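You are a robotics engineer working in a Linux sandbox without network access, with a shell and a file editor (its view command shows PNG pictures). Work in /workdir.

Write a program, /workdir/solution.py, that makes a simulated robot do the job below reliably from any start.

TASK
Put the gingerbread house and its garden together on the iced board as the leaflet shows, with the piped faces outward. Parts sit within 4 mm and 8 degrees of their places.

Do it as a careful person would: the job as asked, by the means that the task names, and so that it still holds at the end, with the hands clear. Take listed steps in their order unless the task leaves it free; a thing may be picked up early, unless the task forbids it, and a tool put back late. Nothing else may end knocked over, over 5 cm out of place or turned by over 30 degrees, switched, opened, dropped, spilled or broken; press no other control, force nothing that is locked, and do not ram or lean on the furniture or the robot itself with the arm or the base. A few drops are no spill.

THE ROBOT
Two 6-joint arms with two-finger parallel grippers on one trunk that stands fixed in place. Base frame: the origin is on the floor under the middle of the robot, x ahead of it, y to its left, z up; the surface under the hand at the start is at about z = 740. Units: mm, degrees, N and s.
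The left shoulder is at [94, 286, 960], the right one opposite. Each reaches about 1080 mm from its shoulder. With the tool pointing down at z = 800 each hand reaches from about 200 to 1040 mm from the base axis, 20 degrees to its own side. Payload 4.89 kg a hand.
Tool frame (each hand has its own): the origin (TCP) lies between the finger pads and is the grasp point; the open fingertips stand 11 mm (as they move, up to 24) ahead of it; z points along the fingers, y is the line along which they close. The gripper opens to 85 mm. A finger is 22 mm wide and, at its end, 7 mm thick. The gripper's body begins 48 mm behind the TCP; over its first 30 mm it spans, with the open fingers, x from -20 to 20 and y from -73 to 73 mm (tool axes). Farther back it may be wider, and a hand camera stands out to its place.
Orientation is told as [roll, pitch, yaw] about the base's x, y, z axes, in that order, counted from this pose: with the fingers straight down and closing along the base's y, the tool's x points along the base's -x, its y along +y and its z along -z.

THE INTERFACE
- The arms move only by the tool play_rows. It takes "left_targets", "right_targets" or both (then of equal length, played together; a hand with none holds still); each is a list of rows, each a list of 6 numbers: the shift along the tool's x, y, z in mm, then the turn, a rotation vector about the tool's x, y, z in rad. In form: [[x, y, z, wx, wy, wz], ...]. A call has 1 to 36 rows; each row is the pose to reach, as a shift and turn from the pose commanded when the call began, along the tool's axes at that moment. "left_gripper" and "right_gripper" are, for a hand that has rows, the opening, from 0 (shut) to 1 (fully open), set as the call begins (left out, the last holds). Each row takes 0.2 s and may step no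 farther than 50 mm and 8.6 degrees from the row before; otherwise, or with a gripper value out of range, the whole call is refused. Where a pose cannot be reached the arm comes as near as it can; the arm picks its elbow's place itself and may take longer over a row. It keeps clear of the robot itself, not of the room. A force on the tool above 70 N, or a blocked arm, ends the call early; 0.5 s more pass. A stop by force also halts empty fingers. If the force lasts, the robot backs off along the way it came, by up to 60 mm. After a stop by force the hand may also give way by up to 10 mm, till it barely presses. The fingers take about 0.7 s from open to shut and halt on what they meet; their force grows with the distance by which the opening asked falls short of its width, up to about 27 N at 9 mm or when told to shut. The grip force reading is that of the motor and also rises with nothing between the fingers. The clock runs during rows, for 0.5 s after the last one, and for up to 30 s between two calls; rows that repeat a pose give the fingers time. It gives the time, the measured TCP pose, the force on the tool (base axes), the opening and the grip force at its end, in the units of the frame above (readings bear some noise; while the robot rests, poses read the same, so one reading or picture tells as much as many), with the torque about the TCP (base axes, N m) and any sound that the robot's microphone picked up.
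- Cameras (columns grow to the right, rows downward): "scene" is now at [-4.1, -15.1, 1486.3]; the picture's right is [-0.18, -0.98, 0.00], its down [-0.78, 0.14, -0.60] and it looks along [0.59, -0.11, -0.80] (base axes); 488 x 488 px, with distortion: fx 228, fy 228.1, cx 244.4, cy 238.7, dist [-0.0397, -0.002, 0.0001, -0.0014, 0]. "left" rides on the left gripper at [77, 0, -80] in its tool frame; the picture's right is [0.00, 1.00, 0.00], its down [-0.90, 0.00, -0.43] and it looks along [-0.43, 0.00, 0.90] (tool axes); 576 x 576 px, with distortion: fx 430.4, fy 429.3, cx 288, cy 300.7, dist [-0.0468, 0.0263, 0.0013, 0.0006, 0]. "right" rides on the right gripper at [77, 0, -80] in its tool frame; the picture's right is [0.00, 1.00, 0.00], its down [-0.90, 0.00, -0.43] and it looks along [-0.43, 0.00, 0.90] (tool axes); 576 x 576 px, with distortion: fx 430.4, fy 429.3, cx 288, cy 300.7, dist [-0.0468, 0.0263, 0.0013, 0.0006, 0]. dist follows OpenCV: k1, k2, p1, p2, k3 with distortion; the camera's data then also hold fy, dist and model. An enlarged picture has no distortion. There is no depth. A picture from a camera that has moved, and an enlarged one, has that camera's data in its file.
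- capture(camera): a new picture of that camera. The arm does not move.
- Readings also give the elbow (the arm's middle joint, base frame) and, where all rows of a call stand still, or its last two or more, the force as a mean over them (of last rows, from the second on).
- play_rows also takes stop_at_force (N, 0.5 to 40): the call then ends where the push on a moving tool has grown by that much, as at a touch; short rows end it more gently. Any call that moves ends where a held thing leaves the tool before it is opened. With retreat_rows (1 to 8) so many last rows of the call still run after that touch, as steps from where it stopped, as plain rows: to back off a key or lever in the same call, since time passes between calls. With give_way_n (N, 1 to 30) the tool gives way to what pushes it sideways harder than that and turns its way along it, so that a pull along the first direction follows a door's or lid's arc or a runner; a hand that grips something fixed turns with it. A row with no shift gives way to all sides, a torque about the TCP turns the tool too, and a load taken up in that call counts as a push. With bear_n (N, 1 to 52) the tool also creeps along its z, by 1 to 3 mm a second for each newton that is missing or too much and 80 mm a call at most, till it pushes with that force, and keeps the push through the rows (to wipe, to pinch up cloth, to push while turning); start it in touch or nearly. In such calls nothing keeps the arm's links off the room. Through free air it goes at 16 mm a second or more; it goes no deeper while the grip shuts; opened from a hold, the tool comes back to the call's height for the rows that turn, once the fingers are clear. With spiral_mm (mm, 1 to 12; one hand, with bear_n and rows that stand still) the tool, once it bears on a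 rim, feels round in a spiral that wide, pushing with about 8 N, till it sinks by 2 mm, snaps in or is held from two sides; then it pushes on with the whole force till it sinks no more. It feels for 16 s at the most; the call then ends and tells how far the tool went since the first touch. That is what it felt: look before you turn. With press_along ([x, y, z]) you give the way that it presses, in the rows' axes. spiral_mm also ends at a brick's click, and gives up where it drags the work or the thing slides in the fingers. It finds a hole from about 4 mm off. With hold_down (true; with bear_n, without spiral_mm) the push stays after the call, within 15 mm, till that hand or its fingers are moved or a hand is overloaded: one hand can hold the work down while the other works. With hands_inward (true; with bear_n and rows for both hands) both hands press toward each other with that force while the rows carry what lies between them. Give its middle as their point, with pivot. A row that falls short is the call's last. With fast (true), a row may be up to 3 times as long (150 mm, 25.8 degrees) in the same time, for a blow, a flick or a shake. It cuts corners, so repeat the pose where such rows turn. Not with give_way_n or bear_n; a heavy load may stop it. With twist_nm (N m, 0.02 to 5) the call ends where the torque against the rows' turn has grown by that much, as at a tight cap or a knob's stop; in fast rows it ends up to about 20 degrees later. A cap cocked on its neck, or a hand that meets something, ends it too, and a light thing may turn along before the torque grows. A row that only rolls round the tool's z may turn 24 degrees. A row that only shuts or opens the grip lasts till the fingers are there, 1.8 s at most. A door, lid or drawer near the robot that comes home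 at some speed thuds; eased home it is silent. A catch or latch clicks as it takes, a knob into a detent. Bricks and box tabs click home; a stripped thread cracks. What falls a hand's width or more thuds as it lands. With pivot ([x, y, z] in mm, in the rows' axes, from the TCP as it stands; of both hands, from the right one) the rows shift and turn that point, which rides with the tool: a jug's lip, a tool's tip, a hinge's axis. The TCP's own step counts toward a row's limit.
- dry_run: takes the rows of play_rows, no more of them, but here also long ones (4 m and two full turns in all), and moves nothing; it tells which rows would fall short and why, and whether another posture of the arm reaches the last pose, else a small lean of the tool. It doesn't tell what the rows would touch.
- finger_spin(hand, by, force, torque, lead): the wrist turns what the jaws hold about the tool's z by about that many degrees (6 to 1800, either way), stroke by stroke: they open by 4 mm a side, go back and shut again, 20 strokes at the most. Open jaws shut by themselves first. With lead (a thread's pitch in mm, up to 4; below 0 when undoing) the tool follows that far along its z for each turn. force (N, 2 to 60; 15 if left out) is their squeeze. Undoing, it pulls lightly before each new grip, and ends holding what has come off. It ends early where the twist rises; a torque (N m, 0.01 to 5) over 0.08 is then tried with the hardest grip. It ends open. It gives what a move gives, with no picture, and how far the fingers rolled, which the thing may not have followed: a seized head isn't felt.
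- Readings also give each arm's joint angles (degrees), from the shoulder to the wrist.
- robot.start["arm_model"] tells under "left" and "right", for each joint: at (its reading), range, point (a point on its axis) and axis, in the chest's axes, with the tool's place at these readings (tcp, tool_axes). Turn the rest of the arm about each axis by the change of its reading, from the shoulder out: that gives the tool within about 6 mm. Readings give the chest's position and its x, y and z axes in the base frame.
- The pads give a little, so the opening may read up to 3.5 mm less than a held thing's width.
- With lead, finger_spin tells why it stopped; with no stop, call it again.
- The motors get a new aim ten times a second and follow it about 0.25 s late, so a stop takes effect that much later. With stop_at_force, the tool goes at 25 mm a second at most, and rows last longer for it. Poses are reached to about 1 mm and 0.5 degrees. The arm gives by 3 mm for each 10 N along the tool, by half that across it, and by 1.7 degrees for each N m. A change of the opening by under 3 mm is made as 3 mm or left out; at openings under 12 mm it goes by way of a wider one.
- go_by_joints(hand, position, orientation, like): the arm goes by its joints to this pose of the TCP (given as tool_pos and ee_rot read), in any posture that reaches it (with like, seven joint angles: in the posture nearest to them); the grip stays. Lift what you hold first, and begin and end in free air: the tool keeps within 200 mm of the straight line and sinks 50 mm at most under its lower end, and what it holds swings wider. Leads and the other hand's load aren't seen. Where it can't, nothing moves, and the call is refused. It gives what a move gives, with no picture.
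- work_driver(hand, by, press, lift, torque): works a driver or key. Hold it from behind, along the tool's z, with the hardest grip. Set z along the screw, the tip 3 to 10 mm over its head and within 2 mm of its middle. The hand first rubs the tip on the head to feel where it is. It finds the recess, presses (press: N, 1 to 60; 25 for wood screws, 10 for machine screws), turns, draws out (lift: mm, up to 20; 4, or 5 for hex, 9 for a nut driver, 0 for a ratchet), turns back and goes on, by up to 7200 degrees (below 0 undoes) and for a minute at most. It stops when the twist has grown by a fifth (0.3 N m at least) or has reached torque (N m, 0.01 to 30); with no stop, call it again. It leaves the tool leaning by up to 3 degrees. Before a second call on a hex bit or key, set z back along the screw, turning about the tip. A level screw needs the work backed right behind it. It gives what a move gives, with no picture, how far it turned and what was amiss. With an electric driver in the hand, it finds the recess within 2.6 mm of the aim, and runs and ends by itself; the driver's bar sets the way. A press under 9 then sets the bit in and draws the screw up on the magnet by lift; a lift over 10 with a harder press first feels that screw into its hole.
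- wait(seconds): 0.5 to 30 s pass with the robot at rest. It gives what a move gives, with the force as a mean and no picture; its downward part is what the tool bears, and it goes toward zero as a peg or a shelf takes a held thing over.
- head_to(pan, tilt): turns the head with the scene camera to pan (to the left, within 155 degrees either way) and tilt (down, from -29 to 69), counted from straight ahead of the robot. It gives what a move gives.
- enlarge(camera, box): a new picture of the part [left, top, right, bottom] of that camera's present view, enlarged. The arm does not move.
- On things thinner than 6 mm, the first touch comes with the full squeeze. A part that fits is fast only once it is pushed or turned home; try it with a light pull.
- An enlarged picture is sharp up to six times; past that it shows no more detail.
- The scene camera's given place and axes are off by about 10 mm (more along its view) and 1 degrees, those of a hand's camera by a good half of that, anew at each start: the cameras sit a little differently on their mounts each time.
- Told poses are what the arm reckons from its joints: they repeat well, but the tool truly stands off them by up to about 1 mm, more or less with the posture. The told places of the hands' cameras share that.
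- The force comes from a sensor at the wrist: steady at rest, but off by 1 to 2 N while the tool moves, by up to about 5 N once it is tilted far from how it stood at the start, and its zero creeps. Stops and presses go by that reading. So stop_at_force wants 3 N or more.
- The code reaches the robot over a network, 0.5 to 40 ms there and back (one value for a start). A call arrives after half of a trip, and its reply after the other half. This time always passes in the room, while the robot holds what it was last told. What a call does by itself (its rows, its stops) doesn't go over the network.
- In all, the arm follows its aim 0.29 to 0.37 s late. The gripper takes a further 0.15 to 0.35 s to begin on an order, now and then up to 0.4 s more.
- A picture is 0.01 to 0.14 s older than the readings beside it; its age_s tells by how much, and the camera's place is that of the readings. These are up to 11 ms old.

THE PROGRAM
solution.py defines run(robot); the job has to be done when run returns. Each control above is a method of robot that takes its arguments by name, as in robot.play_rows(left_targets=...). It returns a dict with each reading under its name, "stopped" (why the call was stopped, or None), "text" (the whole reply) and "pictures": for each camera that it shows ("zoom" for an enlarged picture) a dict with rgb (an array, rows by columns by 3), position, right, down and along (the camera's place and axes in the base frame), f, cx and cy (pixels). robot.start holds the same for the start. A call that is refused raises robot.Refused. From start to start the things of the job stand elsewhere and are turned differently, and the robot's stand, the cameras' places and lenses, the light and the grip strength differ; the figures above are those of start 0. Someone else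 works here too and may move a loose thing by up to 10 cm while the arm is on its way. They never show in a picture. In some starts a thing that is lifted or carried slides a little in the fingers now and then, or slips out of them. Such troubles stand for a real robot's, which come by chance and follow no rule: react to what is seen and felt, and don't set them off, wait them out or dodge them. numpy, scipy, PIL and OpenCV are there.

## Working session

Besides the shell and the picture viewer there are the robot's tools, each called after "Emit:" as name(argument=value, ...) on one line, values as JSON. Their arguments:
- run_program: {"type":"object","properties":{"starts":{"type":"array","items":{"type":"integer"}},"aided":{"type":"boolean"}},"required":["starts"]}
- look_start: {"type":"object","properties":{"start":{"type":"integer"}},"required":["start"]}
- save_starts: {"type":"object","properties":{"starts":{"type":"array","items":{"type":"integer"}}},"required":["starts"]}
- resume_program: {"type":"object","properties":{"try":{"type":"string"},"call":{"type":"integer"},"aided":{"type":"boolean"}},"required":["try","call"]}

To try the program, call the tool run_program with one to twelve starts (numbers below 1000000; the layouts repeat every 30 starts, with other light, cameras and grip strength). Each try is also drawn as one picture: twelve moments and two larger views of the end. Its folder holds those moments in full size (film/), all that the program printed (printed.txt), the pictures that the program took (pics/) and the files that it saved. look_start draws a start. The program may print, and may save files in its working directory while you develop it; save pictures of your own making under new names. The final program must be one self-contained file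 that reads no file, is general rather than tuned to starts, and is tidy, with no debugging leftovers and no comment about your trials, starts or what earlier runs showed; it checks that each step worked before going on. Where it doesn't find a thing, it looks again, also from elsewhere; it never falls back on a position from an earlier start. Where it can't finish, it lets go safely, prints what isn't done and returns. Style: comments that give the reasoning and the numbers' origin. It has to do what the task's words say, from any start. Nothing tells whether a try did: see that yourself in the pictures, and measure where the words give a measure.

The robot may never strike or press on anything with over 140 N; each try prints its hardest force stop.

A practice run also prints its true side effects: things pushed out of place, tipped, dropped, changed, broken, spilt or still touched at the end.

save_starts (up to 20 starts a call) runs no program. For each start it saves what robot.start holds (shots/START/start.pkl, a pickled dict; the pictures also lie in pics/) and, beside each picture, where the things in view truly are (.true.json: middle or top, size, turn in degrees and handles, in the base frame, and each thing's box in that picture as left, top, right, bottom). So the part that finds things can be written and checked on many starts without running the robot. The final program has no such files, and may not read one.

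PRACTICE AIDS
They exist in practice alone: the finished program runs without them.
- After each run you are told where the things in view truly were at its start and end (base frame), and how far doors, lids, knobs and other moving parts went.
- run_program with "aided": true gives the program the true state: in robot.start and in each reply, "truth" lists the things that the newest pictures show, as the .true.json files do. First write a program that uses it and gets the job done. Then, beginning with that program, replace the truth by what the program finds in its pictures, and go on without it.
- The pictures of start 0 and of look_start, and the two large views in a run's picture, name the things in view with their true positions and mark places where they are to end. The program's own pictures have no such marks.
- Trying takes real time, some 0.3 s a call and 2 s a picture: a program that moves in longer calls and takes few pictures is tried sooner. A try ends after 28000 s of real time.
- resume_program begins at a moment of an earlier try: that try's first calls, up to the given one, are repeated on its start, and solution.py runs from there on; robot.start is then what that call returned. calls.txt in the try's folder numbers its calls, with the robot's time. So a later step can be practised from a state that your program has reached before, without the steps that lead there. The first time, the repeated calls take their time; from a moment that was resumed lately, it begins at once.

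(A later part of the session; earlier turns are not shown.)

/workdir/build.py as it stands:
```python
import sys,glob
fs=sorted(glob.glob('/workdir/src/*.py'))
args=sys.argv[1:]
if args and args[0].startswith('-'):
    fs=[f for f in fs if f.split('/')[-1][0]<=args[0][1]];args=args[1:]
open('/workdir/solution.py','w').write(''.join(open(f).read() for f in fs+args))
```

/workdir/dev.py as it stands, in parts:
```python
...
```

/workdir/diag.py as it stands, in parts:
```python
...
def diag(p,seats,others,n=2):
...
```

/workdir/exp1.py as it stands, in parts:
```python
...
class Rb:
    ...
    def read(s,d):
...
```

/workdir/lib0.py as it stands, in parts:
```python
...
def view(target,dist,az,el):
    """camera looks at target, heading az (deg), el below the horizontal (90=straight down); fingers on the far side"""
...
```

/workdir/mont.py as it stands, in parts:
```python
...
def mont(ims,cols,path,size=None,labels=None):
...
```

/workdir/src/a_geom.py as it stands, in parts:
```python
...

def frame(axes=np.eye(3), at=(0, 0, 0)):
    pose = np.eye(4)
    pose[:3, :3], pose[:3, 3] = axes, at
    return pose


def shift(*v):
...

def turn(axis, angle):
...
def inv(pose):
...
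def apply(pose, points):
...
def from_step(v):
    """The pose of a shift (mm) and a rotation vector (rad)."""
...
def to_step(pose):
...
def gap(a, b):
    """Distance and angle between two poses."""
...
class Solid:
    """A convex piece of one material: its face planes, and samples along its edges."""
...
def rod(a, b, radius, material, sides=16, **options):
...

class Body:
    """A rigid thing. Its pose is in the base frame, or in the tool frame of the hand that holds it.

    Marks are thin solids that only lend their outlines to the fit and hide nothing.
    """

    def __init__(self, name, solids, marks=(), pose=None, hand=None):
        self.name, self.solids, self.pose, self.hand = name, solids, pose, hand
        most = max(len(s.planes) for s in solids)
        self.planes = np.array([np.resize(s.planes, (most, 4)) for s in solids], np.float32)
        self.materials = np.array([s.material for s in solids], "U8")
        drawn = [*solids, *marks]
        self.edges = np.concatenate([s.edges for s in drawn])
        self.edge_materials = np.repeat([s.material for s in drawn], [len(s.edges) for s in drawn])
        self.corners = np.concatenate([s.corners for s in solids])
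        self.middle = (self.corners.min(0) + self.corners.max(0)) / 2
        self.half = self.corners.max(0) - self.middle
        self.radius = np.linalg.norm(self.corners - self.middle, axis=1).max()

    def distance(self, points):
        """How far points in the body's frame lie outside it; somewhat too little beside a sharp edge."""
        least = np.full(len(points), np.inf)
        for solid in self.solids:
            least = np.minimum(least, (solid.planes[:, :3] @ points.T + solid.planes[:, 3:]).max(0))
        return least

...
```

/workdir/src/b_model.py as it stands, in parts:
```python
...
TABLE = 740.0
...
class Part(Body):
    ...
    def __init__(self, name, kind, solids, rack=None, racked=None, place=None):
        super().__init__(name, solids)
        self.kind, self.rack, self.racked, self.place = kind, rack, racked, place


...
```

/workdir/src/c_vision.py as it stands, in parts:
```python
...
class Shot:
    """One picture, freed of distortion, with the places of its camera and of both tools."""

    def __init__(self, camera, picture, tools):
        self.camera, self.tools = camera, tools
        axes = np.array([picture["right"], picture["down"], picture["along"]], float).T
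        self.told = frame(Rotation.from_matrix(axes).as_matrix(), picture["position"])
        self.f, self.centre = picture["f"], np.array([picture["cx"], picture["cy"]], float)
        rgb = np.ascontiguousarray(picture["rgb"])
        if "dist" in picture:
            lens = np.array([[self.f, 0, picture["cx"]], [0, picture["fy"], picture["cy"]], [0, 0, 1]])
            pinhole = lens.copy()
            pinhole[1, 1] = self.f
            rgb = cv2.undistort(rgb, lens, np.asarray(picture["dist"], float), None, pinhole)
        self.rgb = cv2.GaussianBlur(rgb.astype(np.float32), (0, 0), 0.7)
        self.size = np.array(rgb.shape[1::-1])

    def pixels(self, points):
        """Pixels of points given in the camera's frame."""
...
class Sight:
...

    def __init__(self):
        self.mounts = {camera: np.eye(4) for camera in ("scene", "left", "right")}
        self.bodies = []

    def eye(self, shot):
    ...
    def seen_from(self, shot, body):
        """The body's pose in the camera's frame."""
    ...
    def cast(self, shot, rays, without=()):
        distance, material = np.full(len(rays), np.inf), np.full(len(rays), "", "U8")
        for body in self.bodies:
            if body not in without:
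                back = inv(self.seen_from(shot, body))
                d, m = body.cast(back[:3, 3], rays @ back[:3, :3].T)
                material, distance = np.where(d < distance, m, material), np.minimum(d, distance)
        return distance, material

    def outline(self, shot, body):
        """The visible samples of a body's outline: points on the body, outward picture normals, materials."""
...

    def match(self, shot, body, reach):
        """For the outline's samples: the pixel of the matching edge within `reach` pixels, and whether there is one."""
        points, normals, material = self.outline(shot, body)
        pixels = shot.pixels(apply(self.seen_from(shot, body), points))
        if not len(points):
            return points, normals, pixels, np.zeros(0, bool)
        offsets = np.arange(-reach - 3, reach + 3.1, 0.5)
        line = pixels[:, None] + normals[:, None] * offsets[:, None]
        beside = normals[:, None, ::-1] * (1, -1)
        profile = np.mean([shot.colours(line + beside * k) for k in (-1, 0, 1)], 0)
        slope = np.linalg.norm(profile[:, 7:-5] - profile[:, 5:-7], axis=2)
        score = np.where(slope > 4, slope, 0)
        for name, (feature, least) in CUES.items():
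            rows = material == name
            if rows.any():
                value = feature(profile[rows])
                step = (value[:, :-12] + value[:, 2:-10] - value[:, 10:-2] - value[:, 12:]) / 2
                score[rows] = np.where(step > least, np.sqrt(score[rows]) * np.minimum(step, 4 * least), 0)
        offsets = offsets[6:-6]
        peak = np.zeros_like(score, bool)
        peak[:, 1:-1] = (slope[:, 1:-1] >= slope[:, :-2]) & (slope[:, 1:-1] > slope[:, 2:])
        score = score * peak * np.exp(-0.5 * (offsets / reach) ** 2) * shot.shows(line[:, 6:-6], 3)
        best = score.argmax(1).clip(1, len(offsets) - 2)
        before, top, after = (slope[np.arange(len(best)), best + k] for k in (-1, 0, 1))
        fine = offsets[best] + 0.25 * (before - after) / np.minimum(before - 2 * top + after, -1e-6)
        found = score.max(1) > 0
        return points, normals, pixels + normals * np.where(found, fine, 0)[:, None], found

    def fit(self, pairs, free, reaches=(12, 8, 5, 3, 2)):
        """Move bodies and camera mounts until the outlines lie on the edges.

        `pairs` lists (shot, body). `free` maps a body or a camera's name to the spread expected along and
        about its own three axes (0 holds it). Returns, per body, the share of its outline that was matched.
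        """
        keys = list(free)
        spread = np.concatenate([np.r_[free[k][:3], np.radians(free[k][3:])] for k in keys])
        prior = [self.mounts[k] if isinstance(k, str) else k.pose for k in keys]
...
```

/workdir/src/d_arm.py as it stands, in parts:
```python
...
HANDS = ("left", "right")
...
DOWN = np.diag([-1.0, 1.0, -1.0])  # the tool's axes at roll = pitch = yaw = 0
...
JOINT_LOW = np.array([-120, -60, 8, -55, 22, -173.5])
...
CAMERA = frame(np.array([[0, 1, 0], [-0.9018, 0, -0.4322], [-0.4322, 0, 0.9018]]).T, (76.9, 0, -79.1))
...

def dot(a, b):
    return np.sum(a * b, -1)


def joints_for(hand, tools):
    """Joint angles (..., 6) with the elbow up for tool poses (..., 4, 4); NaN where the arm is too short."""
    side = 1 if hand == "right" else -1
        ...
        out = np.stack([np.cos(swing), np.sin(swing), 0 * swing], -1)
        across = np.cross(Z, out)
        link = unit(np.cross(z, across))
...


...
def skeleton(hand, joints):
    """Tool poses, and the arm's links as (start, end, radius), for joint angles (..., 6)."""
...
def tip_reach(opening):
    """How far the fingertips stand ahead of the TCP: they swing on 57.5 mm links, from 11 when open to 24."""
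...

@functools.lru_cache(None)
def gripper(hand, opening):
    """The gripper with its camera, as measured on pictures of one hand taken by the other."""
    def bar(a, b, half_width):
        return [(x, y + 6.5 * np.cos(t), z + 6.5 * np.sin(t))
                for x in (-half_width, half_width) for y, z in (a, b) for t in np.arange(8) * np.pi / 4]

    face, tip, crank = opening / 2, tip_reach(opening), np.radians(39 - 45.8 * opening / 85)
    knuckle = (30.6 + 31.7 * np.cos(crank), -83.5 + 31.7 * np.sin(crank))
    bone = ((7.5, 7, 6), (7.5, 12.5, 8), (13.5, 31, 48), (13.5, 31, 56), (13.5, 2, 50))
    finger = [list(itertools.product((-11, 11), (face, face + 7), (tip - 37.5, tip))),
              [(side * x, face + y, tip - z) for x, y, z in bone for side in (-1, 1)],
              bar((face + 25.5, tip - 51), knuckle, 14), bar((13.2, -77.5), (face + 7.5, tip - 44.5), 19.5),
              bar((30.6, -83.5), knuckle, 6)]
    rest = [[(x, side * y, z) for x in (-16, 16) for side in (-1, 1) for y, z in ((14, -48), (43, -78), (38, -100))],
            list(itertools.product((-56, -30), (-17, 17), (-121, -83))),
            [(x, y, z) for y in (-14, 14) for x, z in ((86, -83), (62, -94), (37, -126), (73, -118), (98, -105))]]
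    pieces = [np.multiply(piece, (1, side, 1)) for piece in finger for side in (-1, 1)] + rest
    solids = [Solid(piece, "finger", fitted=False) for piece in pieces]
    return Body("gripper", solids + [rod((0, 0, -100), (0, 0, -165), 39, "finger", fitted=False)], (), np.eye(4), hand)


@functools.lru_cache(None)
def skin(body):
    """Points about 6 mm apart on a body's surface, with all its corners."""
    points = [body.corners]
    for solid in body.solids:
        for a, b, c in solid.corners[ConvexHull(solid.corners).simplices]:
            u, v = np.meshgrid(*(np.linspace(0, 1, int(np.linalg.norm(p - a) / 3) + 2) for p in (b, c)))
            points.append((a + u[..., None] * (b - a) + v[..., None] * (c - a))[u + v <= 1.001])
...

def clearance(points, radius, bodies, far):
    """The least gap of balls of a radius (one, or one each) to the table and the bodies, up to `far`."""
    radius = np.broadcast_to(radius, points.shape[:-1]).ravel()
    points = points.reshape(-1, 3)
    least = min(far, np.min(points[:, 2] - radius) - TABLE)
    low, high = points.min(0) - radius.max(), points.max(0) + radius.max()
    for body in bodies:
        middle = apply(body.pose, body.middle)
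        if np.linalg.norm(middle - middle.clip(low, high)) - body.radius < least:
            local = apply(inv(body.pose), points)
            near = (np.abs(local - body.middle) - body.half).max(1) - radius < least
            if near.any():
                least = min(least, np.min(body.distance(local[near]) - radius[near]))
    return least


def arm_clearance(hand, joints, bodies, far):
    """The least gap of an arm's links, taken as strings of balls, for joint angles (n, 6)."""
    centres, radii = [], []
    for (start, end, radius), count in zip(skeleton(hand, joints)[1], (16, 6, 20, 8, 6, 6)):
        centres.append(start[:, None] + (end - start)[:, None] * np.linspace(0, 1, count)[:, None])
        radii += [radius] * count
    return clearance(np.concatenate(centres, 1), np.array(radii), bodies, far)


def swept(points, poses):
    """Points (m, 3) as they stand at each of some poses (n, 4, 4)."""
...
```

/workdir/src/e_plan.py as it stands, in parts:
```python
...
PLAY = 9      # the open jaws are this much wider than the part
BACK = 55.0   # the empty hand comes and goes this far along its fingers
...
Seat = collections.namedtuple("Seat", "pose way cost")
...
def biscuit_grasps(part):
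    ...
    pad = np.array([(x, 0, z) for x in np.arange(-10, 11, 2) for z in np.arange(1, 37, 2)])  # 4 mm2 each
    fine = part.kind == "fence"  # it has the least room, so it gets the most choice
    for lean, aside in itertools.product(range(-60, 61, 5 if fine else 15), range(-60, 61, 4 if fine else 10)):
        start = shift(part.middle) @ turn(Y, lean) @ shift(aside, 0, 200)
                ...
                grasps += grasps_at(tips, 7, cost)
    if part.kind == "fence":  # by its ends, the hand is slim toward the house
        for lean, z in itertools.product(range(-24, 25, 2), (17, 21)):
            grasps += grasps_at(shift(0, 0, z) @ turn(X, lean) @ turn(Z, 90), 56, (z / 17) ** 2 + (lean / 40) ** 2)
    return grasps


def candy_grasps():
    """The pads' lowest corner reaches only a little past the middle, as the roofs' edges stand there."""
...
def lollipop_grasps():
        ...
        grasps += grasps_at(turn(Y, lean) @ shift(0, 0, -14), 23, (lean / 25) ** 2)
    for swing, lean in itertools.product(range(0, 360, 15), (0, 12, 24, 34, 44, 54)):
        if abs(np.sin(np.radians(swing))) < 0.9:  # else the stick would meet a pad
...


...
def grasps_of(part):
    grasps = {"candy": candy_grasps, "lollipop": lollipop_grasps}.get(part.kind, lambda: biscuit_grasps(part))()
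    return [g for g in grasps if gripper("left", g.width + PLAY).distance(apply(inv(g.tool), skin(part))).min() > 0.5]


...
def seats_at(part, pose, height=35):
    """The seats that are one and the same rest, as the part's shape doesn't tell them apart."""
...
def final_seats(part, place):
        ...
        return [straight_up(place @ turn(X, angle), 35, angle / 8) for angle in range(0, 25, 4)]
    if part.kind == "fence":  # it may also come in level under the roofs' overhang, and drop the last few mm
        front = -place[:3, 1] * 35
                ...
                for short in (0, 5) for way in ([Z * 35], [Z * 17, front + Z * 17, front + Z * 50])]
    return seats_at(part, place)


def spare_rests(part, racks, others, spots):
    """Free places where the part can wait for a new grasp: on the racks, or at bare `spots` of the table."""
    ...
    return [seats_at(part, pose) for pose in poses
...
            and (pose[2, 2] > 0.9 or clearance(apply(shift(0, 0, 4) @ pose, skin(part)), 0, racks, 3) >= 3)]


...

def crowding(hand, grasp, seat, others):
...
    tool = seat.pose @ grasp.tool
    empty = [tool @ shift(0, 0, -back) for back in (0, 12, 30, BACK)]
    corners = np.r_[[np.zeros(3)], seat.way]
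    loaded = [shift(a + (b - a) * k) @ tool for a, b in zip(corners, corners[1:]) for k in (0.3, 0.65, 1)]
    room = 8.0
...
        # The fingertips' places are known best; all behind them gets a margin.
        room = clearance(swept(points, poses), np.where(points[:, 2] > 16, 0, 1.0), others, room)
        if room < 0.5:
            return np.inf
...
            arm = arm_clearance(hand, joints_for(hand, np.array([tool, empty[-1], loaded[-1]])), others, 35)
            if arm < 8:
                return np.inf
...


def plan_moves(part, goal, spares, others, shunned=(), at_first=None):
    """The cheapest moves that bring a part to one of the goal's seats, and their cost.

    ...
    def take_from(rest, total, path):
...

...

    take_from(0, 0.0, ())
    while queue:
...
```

```bash
cd /workdir && python - <<'E'
s=open('src/e_plan.py').read()
a=s.index('def crowding');b=s.index('def plan_moves')
s=s[:a]+'''def crowding(hand, grasp, seat, others):
    """The cost of how near arm and hand come to other things at a seat, empty and loaded; endless if too near."""
    tool = seat.pose @ grasp.tool
    empty = [tool @ shift(0, 0, -back) for back in (0, 12, 30, BACK)]
    corners = np.r_[[np.zeros(3)], seat.way]
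    loaded = [shift(a + (b - a) * k) @ tool for a, b in zip(corners, corners[1:]) for k in (0.3, 0.65, 1)]
    room = 8.0
    for poses, play, every in (([tool], PLAY, 5), ([tool], PLAY, 1), (empty[1:], PLAY, 1), (loaded, 0, 1)):
        points = skin(gripper(hand, grasp.width + play))[::every]
        # The fingertips' places are known best; all behind them gets a margin.
        room = clearance(swept(points, poses), np.where(points[:, 2] > 16, 0, 1.0), others, room)
        if room < 0.5:
            return np.inf
        if every > 1:
            arm = arm_clearance(hand, joints_for(hand, np.array([tool, empty[-1], loaded[-1]])), others, 35)
            if arm < 8:
                return np.inf
    return 10 / (room + 0.5) - 10 / 8.5 + 100 / arm - 100 / 35


'''+s[b:]
s=s.replace('''            if clearance(apply(pose, skin(part)), 0, loose, 8) >= 8
''','''            if clearance(apply(shift(0, 0, 9) @ pose, skin(part)), 0, loose, 8) >= 8
''')
open('src/e_plan.py','w').write(s)
E
export OMP_NUM_THREADS=1 OPENBLAS_NUM_THREADS=1; (timeout 570 python planall.py 10 6 19 20 > o1.txt 2>&1 &); python -m cProfile -s tottime planall.py 9 11 | head -22; python diag.py 21:9 17:9 29:9; cat o1.txt
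```

```text
11 5 L0/0e+R8/8e(12)  L54/48+R29/29(15)  L3/12+L34/47(16) 79s
         25396733 function calls (25382094 primitive calls) in 80.619 seconds

   Ordered by: internal time

   ncalls  tottime  percall  cumtime  percall filename:lineno(function)
  1035850   32.021    0.000   32.021    0.000 {method 'reduce' of 'numpy.ufunc' objects}
    47289   10.289    0.000   59.277    0.001 d_arm.py:111(clearance)
   908948    7.248    0.000    7.470    0.000 a_geom.py:40(apply)
   755269    2.118    0.000    3.727    0.000 _linalg.py:2623(norm)
    36715    1.830    0.000    1.930    0.000 d_arm.py:136(swept)
    37093    1.760    0.000    2.668    0.000 a_geom.py:122(distance)
    13867    1.330    0.000   74.760    0.005 e_plan.py:141(crowding)
    10866    1.281    0.000    5.093    0.000 d_arm.py:24(joints_for)
    10116    1.190    0.000    3.370    0.000 d_arm.py:49(skeleton)
    64171    1.187    0.000    3.860    0.000 numeric.py:1556(cross)
   717891    1.037    0.000    1.037    0.000 _methods.py:98(_clip)
   406370    0.980    0.000    1.515    0.000 numeric.py:1420(normalize_axis_tuple)
   199089    0.909    0.000    1.887    0.000 a_geom.py:36(inv)
    71384    0.773    0.000    1.118    0.000 function_base.py:26(linspace)
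   323411    0.743    0.000    1.004    0.000 _twodim_base_impl.py:176(eye)
    10116    0.698    0.000   11.523    0.001 d_arm.py:127(arm_clearance)
21 fence [820. 215. 750.] [896.99 -55.43 756.  ] leaf [516.  19.]
  reachable 2494
    right 7 (np.float64(-0.1), 'left roof') (25, 'tall tree') 35.0 [ 0.01  0.64 -0.77]
    left 7 (np.float64(-0.1), 'right roof') (-14, 'leaflet') 21.0 [-0.01 -0.77 -0.64]
17 fence [772.5 171.5 750. ] [ 890.95 -136.86  756.  ] leaf [443. -74.]
  reachable 2660
    right 7 (np.float64(-0.1), 'left roof') (31, 'leaflet') 42.0 [ 0.02  0.57 -0.82]
    right 7 (np.float64(-0.1), 'left roof') (22, 'tall tree') 56.0 [ 0.02  0.64 -0.77]
29 fence [809.  258.5 750. ] [871.89 -94.29 756.  ] leaf [ 505. -149.]
  reachable 3292
    right 56 (np.float64(2.1), 'left roof') (18, 'leaflet') 17.0 [-0.1   0.01 -0.99]
    right 7 (np.float64(-0.1), 'left roof') (29, 'tall tree') 49.0 [ 0.03  0.57 -0.82]
6 5 (inf)|early (inf)  L44/52(6) 2s
19 4 (inf)|early R34/34T+R23/56(22)  L0/0T+R34/45(14) 16s
20 5 R24/24T+R54/37(17)  L43/36(4) 11s
```

```bash
cd /workdir && python - <<'E'
s=open('src/d_arm.py').read()
a=s.index('def clearance');b=s.index('def arm_clearance')
s=s[:a]+'''def clearance(points, radius, bodies, far):
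    """The least gap of balls of a radius (one, or one each) to the table and the bodies, up to `far`."""
    radius = np.broadcast_to(radius, points.shape[:-1]).ravel()
    points = np.ascontiguousarray(points.reshape(-1, 3).T)  # numpy is much faster along rows
    least = min(far, np.min(points[2] - radius) - TABLE)
    if not bodies:
        return least
    poses = np.array([body.pose for body in bodies])
    middles = np.einsum("nij,nj->ni", poses[:, :3, :3], [body.middle for body in bodies]) + poses[:, :3, 3]
    spans = np.einsum("nij,nj->ni", np.abs(poses[:, :3, :3]), [body.half for body in bodies])
    apart = np.maximum(points.min(1) - middles - spans, middles - spans - points.max(1)).max(1) - radius.max()
    for i in np.argsort(apart):
        if apart[i] >= least or least < -3:
            break
        body, local = bodies[i], poses[i, :3, :3].T @ (points - poses[i, :3, 3:])
        near = (np.abs(local - body.middle[:, None]) - body.half[:, None]).max(0) - radius < least
        if near.any():
            least = min(least, np.min(body.distance(local[:, near].T) - radius[near]))
    return least


'''+s[b:]
s=s.replace('''def dot(a, b):
    return np.sum(a * b, -1)
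''','''def dot(a, b):
    return np.einsum("...i,...i", a, b)
''')
s=s.replace("np.cross(","cross(")
open('src/d_arm.py','w').write(s)
s=open('src/a_geom.py').read()
s=s.replace('''def frame(''','''def cross(a, b):
    """As numpy's, which is slow on small arrays."""
    return a[..., [1, 2, 0]] * b[..., [2, 0, 1]] - a[..., [2, 0, 1]] * b[..., [1, 2, 0]]


def frame(''',1)
open('src/a_geom.py','w').write(s)
s=open('src/e_plan.py').read()
a=s.index('    if part.kind == "fence":  # it may also');b=s.index('    return seats_at(part, place)\n\n\ndef spare')
s=s[:a]+'''    if part.kind == "fence":
        # It may come in level under the roofs' overhang, lean away from them, and drop the last few mm.
        front = -place[:3, 1] * 35
        ways = ([Z * 35], [Z * 17, front + Z * 17, front + Z * 50])
        return [Seat(shift(0, 0, short) @ place @ turn(X, lean), np.array(way) - Z * short,
                     (short + lean + len(way)) / 3) for short, lean, way in itertools.product((0, 4), (0, 4), ways)]
'''+s[b:]
s=s.replace("    take_from(0, 0.0, ())","    take_from(0, 0.0, ())")
s=s.replace('''    for lean, aside in itertools.product(range(-60, 61, 5 if fine else 15), range(-60, 61, 4 if fine else 10)):''','''    for lean, aside in itertools.product(range(-60, 61, 7 if fine else 15), range(-60, 61, 5 if fine else 10)):''').replace("range(-60, 61, 7 if fine else 15)","np.arange(-60, 61, 7.5 if fine else 15)")
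s=s.replace('''    fine = part.kind == "fence"  # it has the least room, so it gets the most choice
''','''    fine = part.kind == "fence"  # it has the least room, so it gets the most choice
''')
open('src/e_plan.py','w').write(s)
E
export OMP_NUM_THREADS=1 OPENBLAS_NUM_THREADS=1; (timeout 400 python planall.py 9 21 17 29 12 > o1.txt 2>&1 &); python -m cProfile -s tottime planall.py 9 11 | head -14; python diag.py 6:10; timeout 300 python planall.py 9 24 0 16; cat o1.txt
```

```text
11 5 L45/45(10)  L54/48+R29/29(15)  L3/12T+L34/47(16) 18s
         7877338 function calls (7862702 primitive calls) in 19.734 seconds

   Ordered by: internal time

   ncalls  tottime  percall  cumtime  percall filename:lineno(function)
    31962    2.941    0.000    6.780    0.000 d_arm.py:111(clearance)
   518409    1.296    0.000    1.296    0.000 {method 'reduce' of 'numpy.ufunc' objects}
    24460    1.078    0.000    1.124    0.000 d_arm.py:141(swept)
    23099    1.011    0.000    1.549    0.000 a_geom.py:127(distance)
     7044    0.831    0.000    1.585    0.000 d_arm.py:49(skeleton)
    44538    0.777    0.000    0.777    0.000 a_geom.py:22(cross)
    10526    0.735    0.000   14.784    0.001 e_plan.py:143(crowding)
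     7802    0.706    0.000    1.952    0.000 d_arm.py:24(joints_for)
6 red lollipop [1002.45   -2.71  751.16] [ 848.08 -235.77  804.5 ] leaf [498. -65.]
  reachable 73
    left 23 (np.float64(1.9), 'board') (5, 'leaflet') 34.0 [ 0.59 -0.29 -0.75]
  reachable 3040
    right 23 (9, 'board') (40, 'board') 58.0 [-0.06  0.74 -0.67]
24 2 L45/45(10)  L12/12T+R54/37(22)  L24/24+L34/47(15) 14s
0 5 L8/8e(6)  L34/46(3)  L22/55(3) 2s
16 4 L45/45(10)  L34/47+R12/12(11)  R8/23T+R43/36(15) 8s
21 2 R37/37(17)  L23/55+R29/29(20)  L38/36(5) 20s
17 5 R29/30(11)  L9/23T+R54/29(16)  L44/62(19) 13s
29 5 L45/45(10)  R2/12T+R54/48(16)  L34/47(4) 11s
```

```bash
cd /workdir && python - <<'E'
s=open('src/e_plan.py').read()
s=s.replace("if arm < 8:","if arm < 4:").replace("(0, 12, 24, 34, 44, 54)","(0, 12, 22, 30, 38, 46, 54)")
open('src/e_plan.py','w').write(s)

s=open('src/a_geom.py').read()
a=s.index('class Body:');b=s.index('        most = max(len(s.planes)')
s=s[:a]+'''class Body:
    """A rigid thing. It rides on its carrier, if it has one; in a hand, its pose is in that tool's frame.

    Marks are thin solids that only lend their outlines to the fit and hide nothing.
    """

    def __init__(self, name, solids, marks=(), pose=None, hand=None):
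        self.name, self.solids, self.local, self.hand, self.carrier = name, solids, pose, hand, None
'''+s[b:]
s=s.replace('''    def distance(self, points):''','''    @property
    def pose(self):
        if self.carrier is None:
            return self.local
        return None if self.carrier.local is None else self.carrier.local @ self.local

    def set(self, pose, carrier=None, hand=None):
        self.local, self.carrier, self.hand = inv(carrier.pose) @ pose if carrier else pose, carrier, hand

    def distance(self, points):''')
open('src/a_geom.py','w').write(s)

s=open('src/b_model.py').read()
s=s.replace('''        super().__init__(name, solids)
        self.kind, self.rack, self.racked, self.place = kind, rack, racked, place''','''        super().__init__(name, solids, pose=racked)
        self.kind, self.carrier, self.place = kind, rack, place''')
open('src/b_model.py','w').write(s)

s=open('src/d_arm.py').read()
a=s.index('@functools.lru_cache(None)\ndef gripper');b=s.index('@functools.lru_cache(None)\ndef skin')
s=s[:a]+'''@functools.lru_cache(None)
def fingers(hand, opening):
    """Both fingers with their links, as measured on pictures of one hand taken by the other."""
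    def bar(a, b, half_width):
        return [(x, y + 6.5 * np.cos(t), z + 6.5 * np.sin(t))
                for x in (-half_width, half_width) for y, z in (a, b) for t in np.arange(8) * np.pi / 4]

    face, tip, crank = opening / 2, tip_reach(opening), np.radians(39 - 45.8 * opening / 85)
    knuckle = (30.6 + 31.7 * np.cos(crank), -83.5 + 31.7 * np.sin(crank))
    bone = ((7.5, 7, 6), (7.5, 12.5, 8), (13.5, 31, 48), (13.5, 31, 56), (13.5, 2, 50))
    finger = [list(itertools.product((-11, 11), (face, face + 7), (tip - 37.5, tip))),
              [(side * x, face + y, tip - z) for x, y, z in bone for side in (-1, 1)],
              bar((face + 25.5, tip - 51), knuckle, 14), bar((13.2, -77.5), (face + 7.5, tip - 44.5), 19.5),
              bar((30.6, -83.5), knuckle, 6)]
    solids = [Solid(np.multiply(piece, (1, side, 1)), "finger", fitted=False) for piece in finger for side in (-1, 1)]
    return Body("fingers", solids, pose=np.eye(4), hand=hand)


@functools.lru_cache(None)
def gripper(opening):
    """The fingers with the palm, the plug on its one side, the camera on the other, and the wrist's flange."""
    pieces = [[(x, side * y, z) for x in (-16, 16) for side in (-1, 1) for y, z in ((14, -48), (43, -78), (38, -100))],
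              list(itertools.product((-56, -30), (-17, 17), (-121, -83))),
              [(x, y, z) for y in (-14, 14) for x, z in ((86, -83), (62, -94), (37, -126), (73, -118), (98, -105))]]
    solids = [Solid(piece, "finger") for piece in pieces] + [rod((0, 0, -100), (0, 0, -165), 39, "finger")]
    return Body("gripper", fingers("left", opening).solids + solids)


'''+s[b:]
open('src/d_arm.py','w').write(s)
s=open('src/e_plan.py').read()
s=s.replace('gripper("left", g.width + PLAY)','gripper(g.width + PLAY)').replace("gripper(hand, grasp.width + play)","gripper(grasp.width + play)")
s+='''

def raised(hand, joints, level):
    """The arm swung up about its shoulder, keeping the tool's attitude, until the TCP is at a level."""
    steps = joints - np.outer(np.arange(0, 60, 0.5), (0, 1, 0, 1, 0, 0))
    steps = steps[:max(1, np.argmin(np.r_[np.all((steps > JOINT_LOW - 1)[:, [1, 3]], 1), False]))]
    return steps[np.argmax(np.r_[skeleton(hand, steps[:-1])[0][:, 2, 3] >= level, True])]


def between(hand, start, end):
    """Joint angles from one posture to another, so close that the tool steps 35 mm or 7 degrees at most."""
    tools = skeleton(hand, np.linspace(start, end, 21))[0]
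    most = max(max(distance / 35, angle / 7) for distance, angle in map(gap, tools, tools[1:]))
    return np.linspace(start, end, int(20 * most) + 2)[1:]


def plan_route(hand, start, goal, points, bodies):
    """The lowest clear way up, across and down, as three arrays of tool poses; None if there is none.

    `points` are those of the gripper and its load, in the tool frame.
    """
    def room(joints):
        finer = np.r_[joints, (joints[1:] + joints[:-1]) / 2]
        hand_room = min(clearance(apply(tool, points), 0, bodies, 30) for tool in skeleton(hand, finer)[0])
        return np.array([hand_room, arm_clearance(hand, finer, bodies, 30)])

    ends = joints_for(hand, np.array([start, goal]))
    if not np.isfinite(ends).all():
        return None
    # Going up and down may be as tight as the ends themselves are; going across wants 25 mm.
    wanted = [np.minimum(room(ends[:1]) - 2, 6), 25, np.minimum(room(ends[1:]) - 2, 6)]
    for level in range(int(TABLE) + 200, int(TABLE) + 600, 40):
        first, second = (raised(hand, end, level) for end in ends)
        legs = [between(hand, ends[0], first), between(hand, first, second), between(hand, second, ends[1])]
        if all(np.all(room(legs[i]) >= wanted[i]) for i in (1, 0, 2)):
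            return [skeleton(hand, leg)[0] for leg in legs]
    return None
'''
open('src/e_plan.py','w').write(s)

s=open('src/c_vision.py').read()
s=s.replace('''    def __init__(self, camera, picture, tools):
        self.camera, self.tools = camera, tools
''','''    def __init__(self, camera, picture):
        self.camera, self.tools, self.fingers = camera, {}, []
''').replace("with the places of its camera and of both tools.","with the places of its camera, the tools and the fingers in view.")
s=s.replace('''    def __init__(self):
        self.mounts = {camera: np.eye(4) for camera in ("scene", "left", "right")}
        self.bodies = []
''','''    def __init__(self, bodies):
        self.mounts = {camera: np.eye(4) for camera in ("scene", "left", "right")}
        self.bodies = bodies
''')
s=s.replace('''        for body in self.bodies:
            if body not in without:''','''        for body in self.bodies + shot.fingers:
            if body.pose is not None and body not in without:''')
a=s.index('    def match(');b=s.index('        pixels = shot.pixels(apply(self.seen_from(shot, body), points))')
s=s[:a]+'''    def match(self, shot, body, outline, reach):
        """For an outline's samples: the pixel of the matching edge within `reach` pixels, and whether there is one."""
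        points, normals, material = outline
'''+s[b:]
a=s.index('    def fit(')
s=s[:a]+'''    def fit(self, shots, bodies, free, reaches=(10, 6, 3, 2)):
        """Move bodies and camera mounts until the bodies' outlines lie on the edges in the shots.

        `free` maps a body or a camera's name to the spread expected along and about its own three axes (0 holds
        it). A body takes along what it carries. Returns, per body, the share of its outline that was matched.
        """
        pairs = [(shot, body) for shot in shots for body in bodies if body.name != "fingers" or body in shot.fingers]
        keys = list(free)
        spread = np.array([np.r_[free[k][:3], np.radians(free[k][3:])] for k in keys]).ravel()
        prior = [self.mounts[k] if isinstance(k, str) else k.local for k in keys]
        state, outlines, hits = np.zeros(len(spread)), None, {}
        for reach in reaches:
            if outlines is None or reach > 2:
                outlines = [self.outline(shot, body) for shot, body in pairs]
            matches = [self.match(*pair, outline, reach) for pair, outline in zip(pairs, outlines)]
            for _ in range(4):
                normal, pull = np.eye(len(state)), -state / np.maximum(spread, 1e-12)
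                hits = {body: [] for body in bodies}
                for (shot, body), (points, normals, targets, found) in zip(pairs, matches):
                    if not len(points):
                        continue
                    seen = apply(self.seen_from(shot, body), points)
                    miss = np.sum((targets - shot.pixels(seen)) * normals, 1)
                    hits[body] += list(found & (np.abs(miss) < 1.5))
                    slope = np.c_[normals, -np.sum(normals * seen[:, :2], 1) / seen[:, 2]] * shot.f / seen[:, 2:]
                    rows = np.zeros((len(points), len(state)))
                    for key in {body, body.carrier, shot.camera} & set(keys):
                        back = np.eye(4) if key is shot.camera else inv(self.seen_from(shot, key))
                        own = slope @ back[:3, :3].T * (-1 if key is shot.camera else 1)
                        rows[:, 6 * keys.index(key):][:, :6] = np.c_[own, cross(apply(back, seen), own)]
                    rows *= spread
                    # Neighbouring samples err alike, so each counts as if it were off by 2 pixels.
                    weight = found / (1 + (miss / max(0.7, reach / 4)) ** 2) / 2.0 ** 2
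                    normal += rows.T @ (rows * weight[:, None])
                    pull += rows.T @ (weight * miss)
                state += spread * np.linalg.solve(normal, pull)
                for i, key in enumerate(keys):
                    moved = prior[i] @ from_step(state[6 * i:6 * i + 6])
                    if isinstance(key, str):
                        self.mounts[key] = moved
                    else:
                        key.local = moved
        return {body: np.sum(hit) / max(len(hit), 12) for body, hit in hits.items()}
'''
s=s.replace("key is shot.camera","key == shot.camera")
open('src/c_vision.py','w').write(s)
E
cat > src/g_robot.py <<'E'


# ------------------------------------------------------------------ controls


class Mishap(Exception):
    """A step didn't go as planned."""


class Arms:
    """The robot's controls, in poses of the base frame."""

    def __init__(self, robot):
        self.robot = robot
        self.read(robot.start)
        self.cameras = {hand: inv(self.tools[hand]) @ Shot(hand, robot.start["pictures"][hand]).told for hand in HANDS}

    def read(self, reply):
        self.reading = reply
        self.tools = {hand: frame(Rotation.from_euler("xyz", reply[hand + "_ee_rot"], degrees=True).as_matrix() @ DOWN,
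                                  reply[hand + "_tool_pos"]) for hand in HANDS}
        return reply["stopped"]

    def width(self, hand):
        return self.reading[hand + "_gripper_width"]

    def play(self, hand, poses, **options):
        """Pass through poses and rest at the last. Returns why the robot stopped short, if it did."""
        poses = [*poses, poses[-1]]
        for first in range(0, len(poses), 24):  # 24 rows of 7 degrees stay under half a turn
            rows = [to_step(inv(self.tools[hand]) @ pose).tolist() for pose in poses[first:first + 24]]
            if self.read(self.robot.play_rows(**{hand + "_targets": rows}, **options)):
                return self.reading["stopped"]
        return None

    def line(self, hand, goal, step=12.0, **options):
        start = self.tools[hand]
        distance, angle = gap(start, goal)
        count, whole = int(max(distance / step, angle / 4)) + 1, to_step(inv(start) @ goal)
        return self.play(hand, [start @ from_step(whole * (i + 1) / count) for i in range(count)], **options)

    def settle(self, hand, goal):
        """Go to a pose and take out what the joints' play leaves over."""
        for _ in range(3):
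            stopped = self.line(hand, goal)
            distance, angle = gap(self.tools[hand], goal)
            if stopped or distance + 1.5 * angle < 0.55:  # a degree counts as it does 85 mm from the TCP
                return stopped
        return None

    def jaws(self, hand, opening):
        self.read(self.robot.play_rows(**{hand + "_targets": [[0.0] * 6] * 3, hand + "_gripper": opening / 85}))

    def shoot(self, camera, box=None):
        reply = self.robot.enlarge(camera=camera, box=box) if box else self.robot.capture(camera=camera)
        shot = Shot(camera, reply["pictures"]["zoom" if box else camera])
        if camera in HANDS:  # the camera's place is told more finely than the tool's
            self.tools[camera] = shot.told @ inv(self.cameras[camera])
            shot.fingers = [fingers(camera, min(round(self.width(camera)), 85))]
        shot.tools = dict(self.tools)
        return shot
E
cat > exp3.py <<'E'

import pickle
def camera_pose(at,azimuth,tilt):
    """tool pose with camera at `at`, looking `tilt` from straight down toward azimuth"""
    return shift(at)@turn(Z,azimuth)@turn(Y,25.6-tilt)@frame(DOWN)@shift(-CAMERA[:3,3])
def run(robot):
    A=Arms(robot);out=[]
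    def snap(c,box=None):
        s=A.shoot(c,box);out.append(dict(camera=c,told=s.told,f=s.f,centre=s.centre,rgb=s.rgb.clip(0,255).round().astype('u1'),tools=s.tools,w=A.width(c) if c in HANDS else 0))
    def go(h,T):
        st=A.play(h,skeleton(h,between(h,joints_for(h,A.tools[h]),joints_for(h,T)))[0])
        if st:print(h,st)
    for h in HANDS: A.line(h,shift(0,0,1200-A.tools[h][2,3])@A.tools[h],35)
    park={h:frame(DOWN,(430,s*480,1250)) for h,s in zip(HANDS,(1,-1))}
    go('right',park['right'])
    for h,s in zip(HANDS,(1,-1)):
        for at,az,tl in(((560,s*90,1350),0,22),((600,s*330,1350),0,32)):
            go(h,camera_pose(at,az,tl));snap(h)
        go(h,park[h])
    snap('scene');snap('scene',[100,100,388,388])
    pickle.dump(out,open('survey.pkl','wb'))
E
python build.py -g exp3.py; python - <<'E'
exec(open('/workdir/solution.py').read())
for h,s in zip(HANDS,(1,-1)):
    for at,az,tl in(((560,s*90,1350),0,22),((600,s*330,1350),0,32)): T=camera_pose(at,az,tl);print(T[:3,3].round(),joints_for(h,T).round(),(T@CAMERA)[:3,2].round(2))
    print(joints_for(h,frame(DOWN,(430,s*480,1250))).round())
E
```

```text
[ 632.   90. 1266.] [18. 31. 31. 58. 89. 18.] [ 0.37  0.   -0.93]
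[ 685.  330. 1280.] [-4. 17. 51. 75. 90. -4.] [ 0.53  0.   -0.85]
[-30. -17.  88.  71.  90. -30.]
[ 632.  -90. 1266.] [18. 31. 31. 58. 89. 18.] [ 0.37  0.   -0.93]
[ 685. -330. 1280.] [-4. 17. 51. 75. 90. -4.] [ 0.53  0.   -0.85]
[-30. -17.  88.  71.  90. -30.]
```

Emit:
run_program(starts=[10,2], aided=true)

```text
start 10: the program ran to its end; ended at 26 s after 15 calls; force stops 0; side effects: none; picture: runs/014_start10/film.png
truly, at the start (base frame, mm): iced cake board middle [755.0, 112.0, 755.0], turned -129.0 degrees; gingerbread wall middle [893.0, 430.0, 785.0], turned -157.0 degrees; door gable middle [940.0, 319.0, 812.0], turned -157.0 degrees; gingerbread roof middle [576.0, -156.0, 797.0], turned -135.0 degrees; gingerbread wall middle [916.0, 374.0, 785.0], turned -157.0 degrees; window gable middle [963.0, 264.0, 812.0], turned -157.0 degrees; gingerbread roof middle [618.0, -198.0, 797.0], turned -135.0 degrees; tall tree biscuit middle [583.0, -64.0, 794.0], turned -135.0 degrees; short tree biscuit middle [484.0, -163.0, 780.0], turned -135.0 degrees; gingerbread fence middle [533.0, -113.0, 768.0], turned -135.0 degrees; red lollipop middle [631.0, -238.0, 752.0], turned 75.0 degrees; yellow lollipop middle [509.0, 126.0, 748.0], turned 144.0 degrees; candy stick middle [452.0, -32.0, 765.0], turned -135.0 degrees; biscuit rack middle [533.0, -113.0, 752.0], turned -135.0 degrees
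truly, at the end (base frame, mm): iced cake board middle [755.0, 112.0, 755.0], turned -129.0 degrees; gingerbread wall middle [893.0, 430.0, 785.0], turned -157.0 degrees; door gable middle [940.0, 319.0, 812.0], turned -157.0 degrees; gingerbread roof middle [576.0, -156.0, 797.0], turned -135.0 degrees; gingerbread wall middle [916.0, 374.0, 785.0], turned -157.0 degrees; window gable middle [963.0, 264.0, 812.0], turned -157.0 degrees; gingerbread roof middle [618.0, -198.0, 797.0], turned -135.0 degrees; tall tree biscuit middle [583.0, -64.0, 794.0], turned -135.0 degrees; short tree biscuit middle [484.0, -163.0, 780.0], turned -135.0 degrees; gingerbread fence middle [533.0, -113.0, 768.0], turned -135.0 degrees; red lollipop middle [631.0, -238.0, 752.0], turned 75.0 degrees; yellow lollipop middle [509.0, 126.0, 748.0], turned 144.0 degrees; candy stick middle [452.0, -32.0, 765.0], turned -135.0 degrees

start 2: the program ran to its end; ended at 25 s after 15 calls; force stops 0; side effects: none; picture: runs/014_start2/film.png
truly, at the start (base frame, mm): iced cake board middle [858.0, -97.0, 755.0], turned -2.0 degrees; gingerbread wall middle [859.0, -391.0, 785.0], turned 61.0 degrees; door gable middle [754.0, -332.0, 812.0], turned 61.0 degrees; gingerbread roof middle [742.0, 169.0, 797.0], turned 79.0 degrees; gingerbread wall middle [806.0, -361.0, 785.0], turned 61.0 degrees; window gable middle [702.0, -302.0, 812.0], turned 61.0 degrees; gingerbread roof middle [683.0, 180.0, 797.0], turned 79.0 degrees; tall tree biscuit middle [788.0, 89.0, 794.0], turned 79.0 degrees; short tree biscuit middle [815.0, 226.0, 780.0], turned 79.0 degrees; gingerbread fence middle [801.0, 157.0, 768.0], turned 79.0 degrees; red lollipop middle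 [985.0, 156.0, 748.0], turned 68.0 degrees; yellow lollipop middle [831.0, 70.0, 758.0], turned -70.0 degrees; candy stick middle [914.0, 136.0, 765.0], turned 79.0 degrees; leaflet middle [514.0, -134.0, 873.0], turned 91.0 degrees; biscuit rack middle [780.0, -346.0, 751.0], turned 61.0 degrees; biscuit rack middle [801.0, 157.0, 752.0], turned 79.0 degrees
truly, at the end (base frame, mm): iced cake board middle [858.0, -97.0, 755.0], turned -2.0 degrees; gingerbread wall middle [859.0, -391.0, 785.0], turned 61.0 degrees; door gable middle [754.0, -332.0, 812.0], turned 61.0 degrees; gingerbread roof middle [742.0, 169.0, 797.0], turned 79.0 degrees; gingerbread wall middle [806.0, -361.0, 785.0], turned 61.0 degrees; window gable middle [702.0, -302.0, 812.0], turned 61.0 degrees; gingerbread roof middle [683.0, 180.0, 797.0], turned 79.0 degrees; tall tree biscuit middle [788.0, 89.0, 794.0], turned 79.0 degrees; short tree biscuit middle [815.0, 226.0, 780.0], turned 79.0 degrees; gingerbread fence middle [801.0, 157.0, 768.0], turned 79.0 degrees; red lollipop middle [985.0, 156.0, 748.0], turned 68.0 degrees; yellow lollipop middle [831.0, 70.0, 758.0], turned -70.0 degrees; candy stick middle [914.0, 136.0, 765.0], turned 79.0 degrees
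```

```bash
cd /workdir
cat > v1.py <<'E'
from dev import *
ims=[]
for r in('014_start10','014_start2'): ims+=[v['rgb'] for v in pickle.load(open(f'runs/{r}/survey.pkl','rb'))]
mont(ims,6,'pics/a.png',size=330)
E
python v1.py
```

```text
(no output)
```

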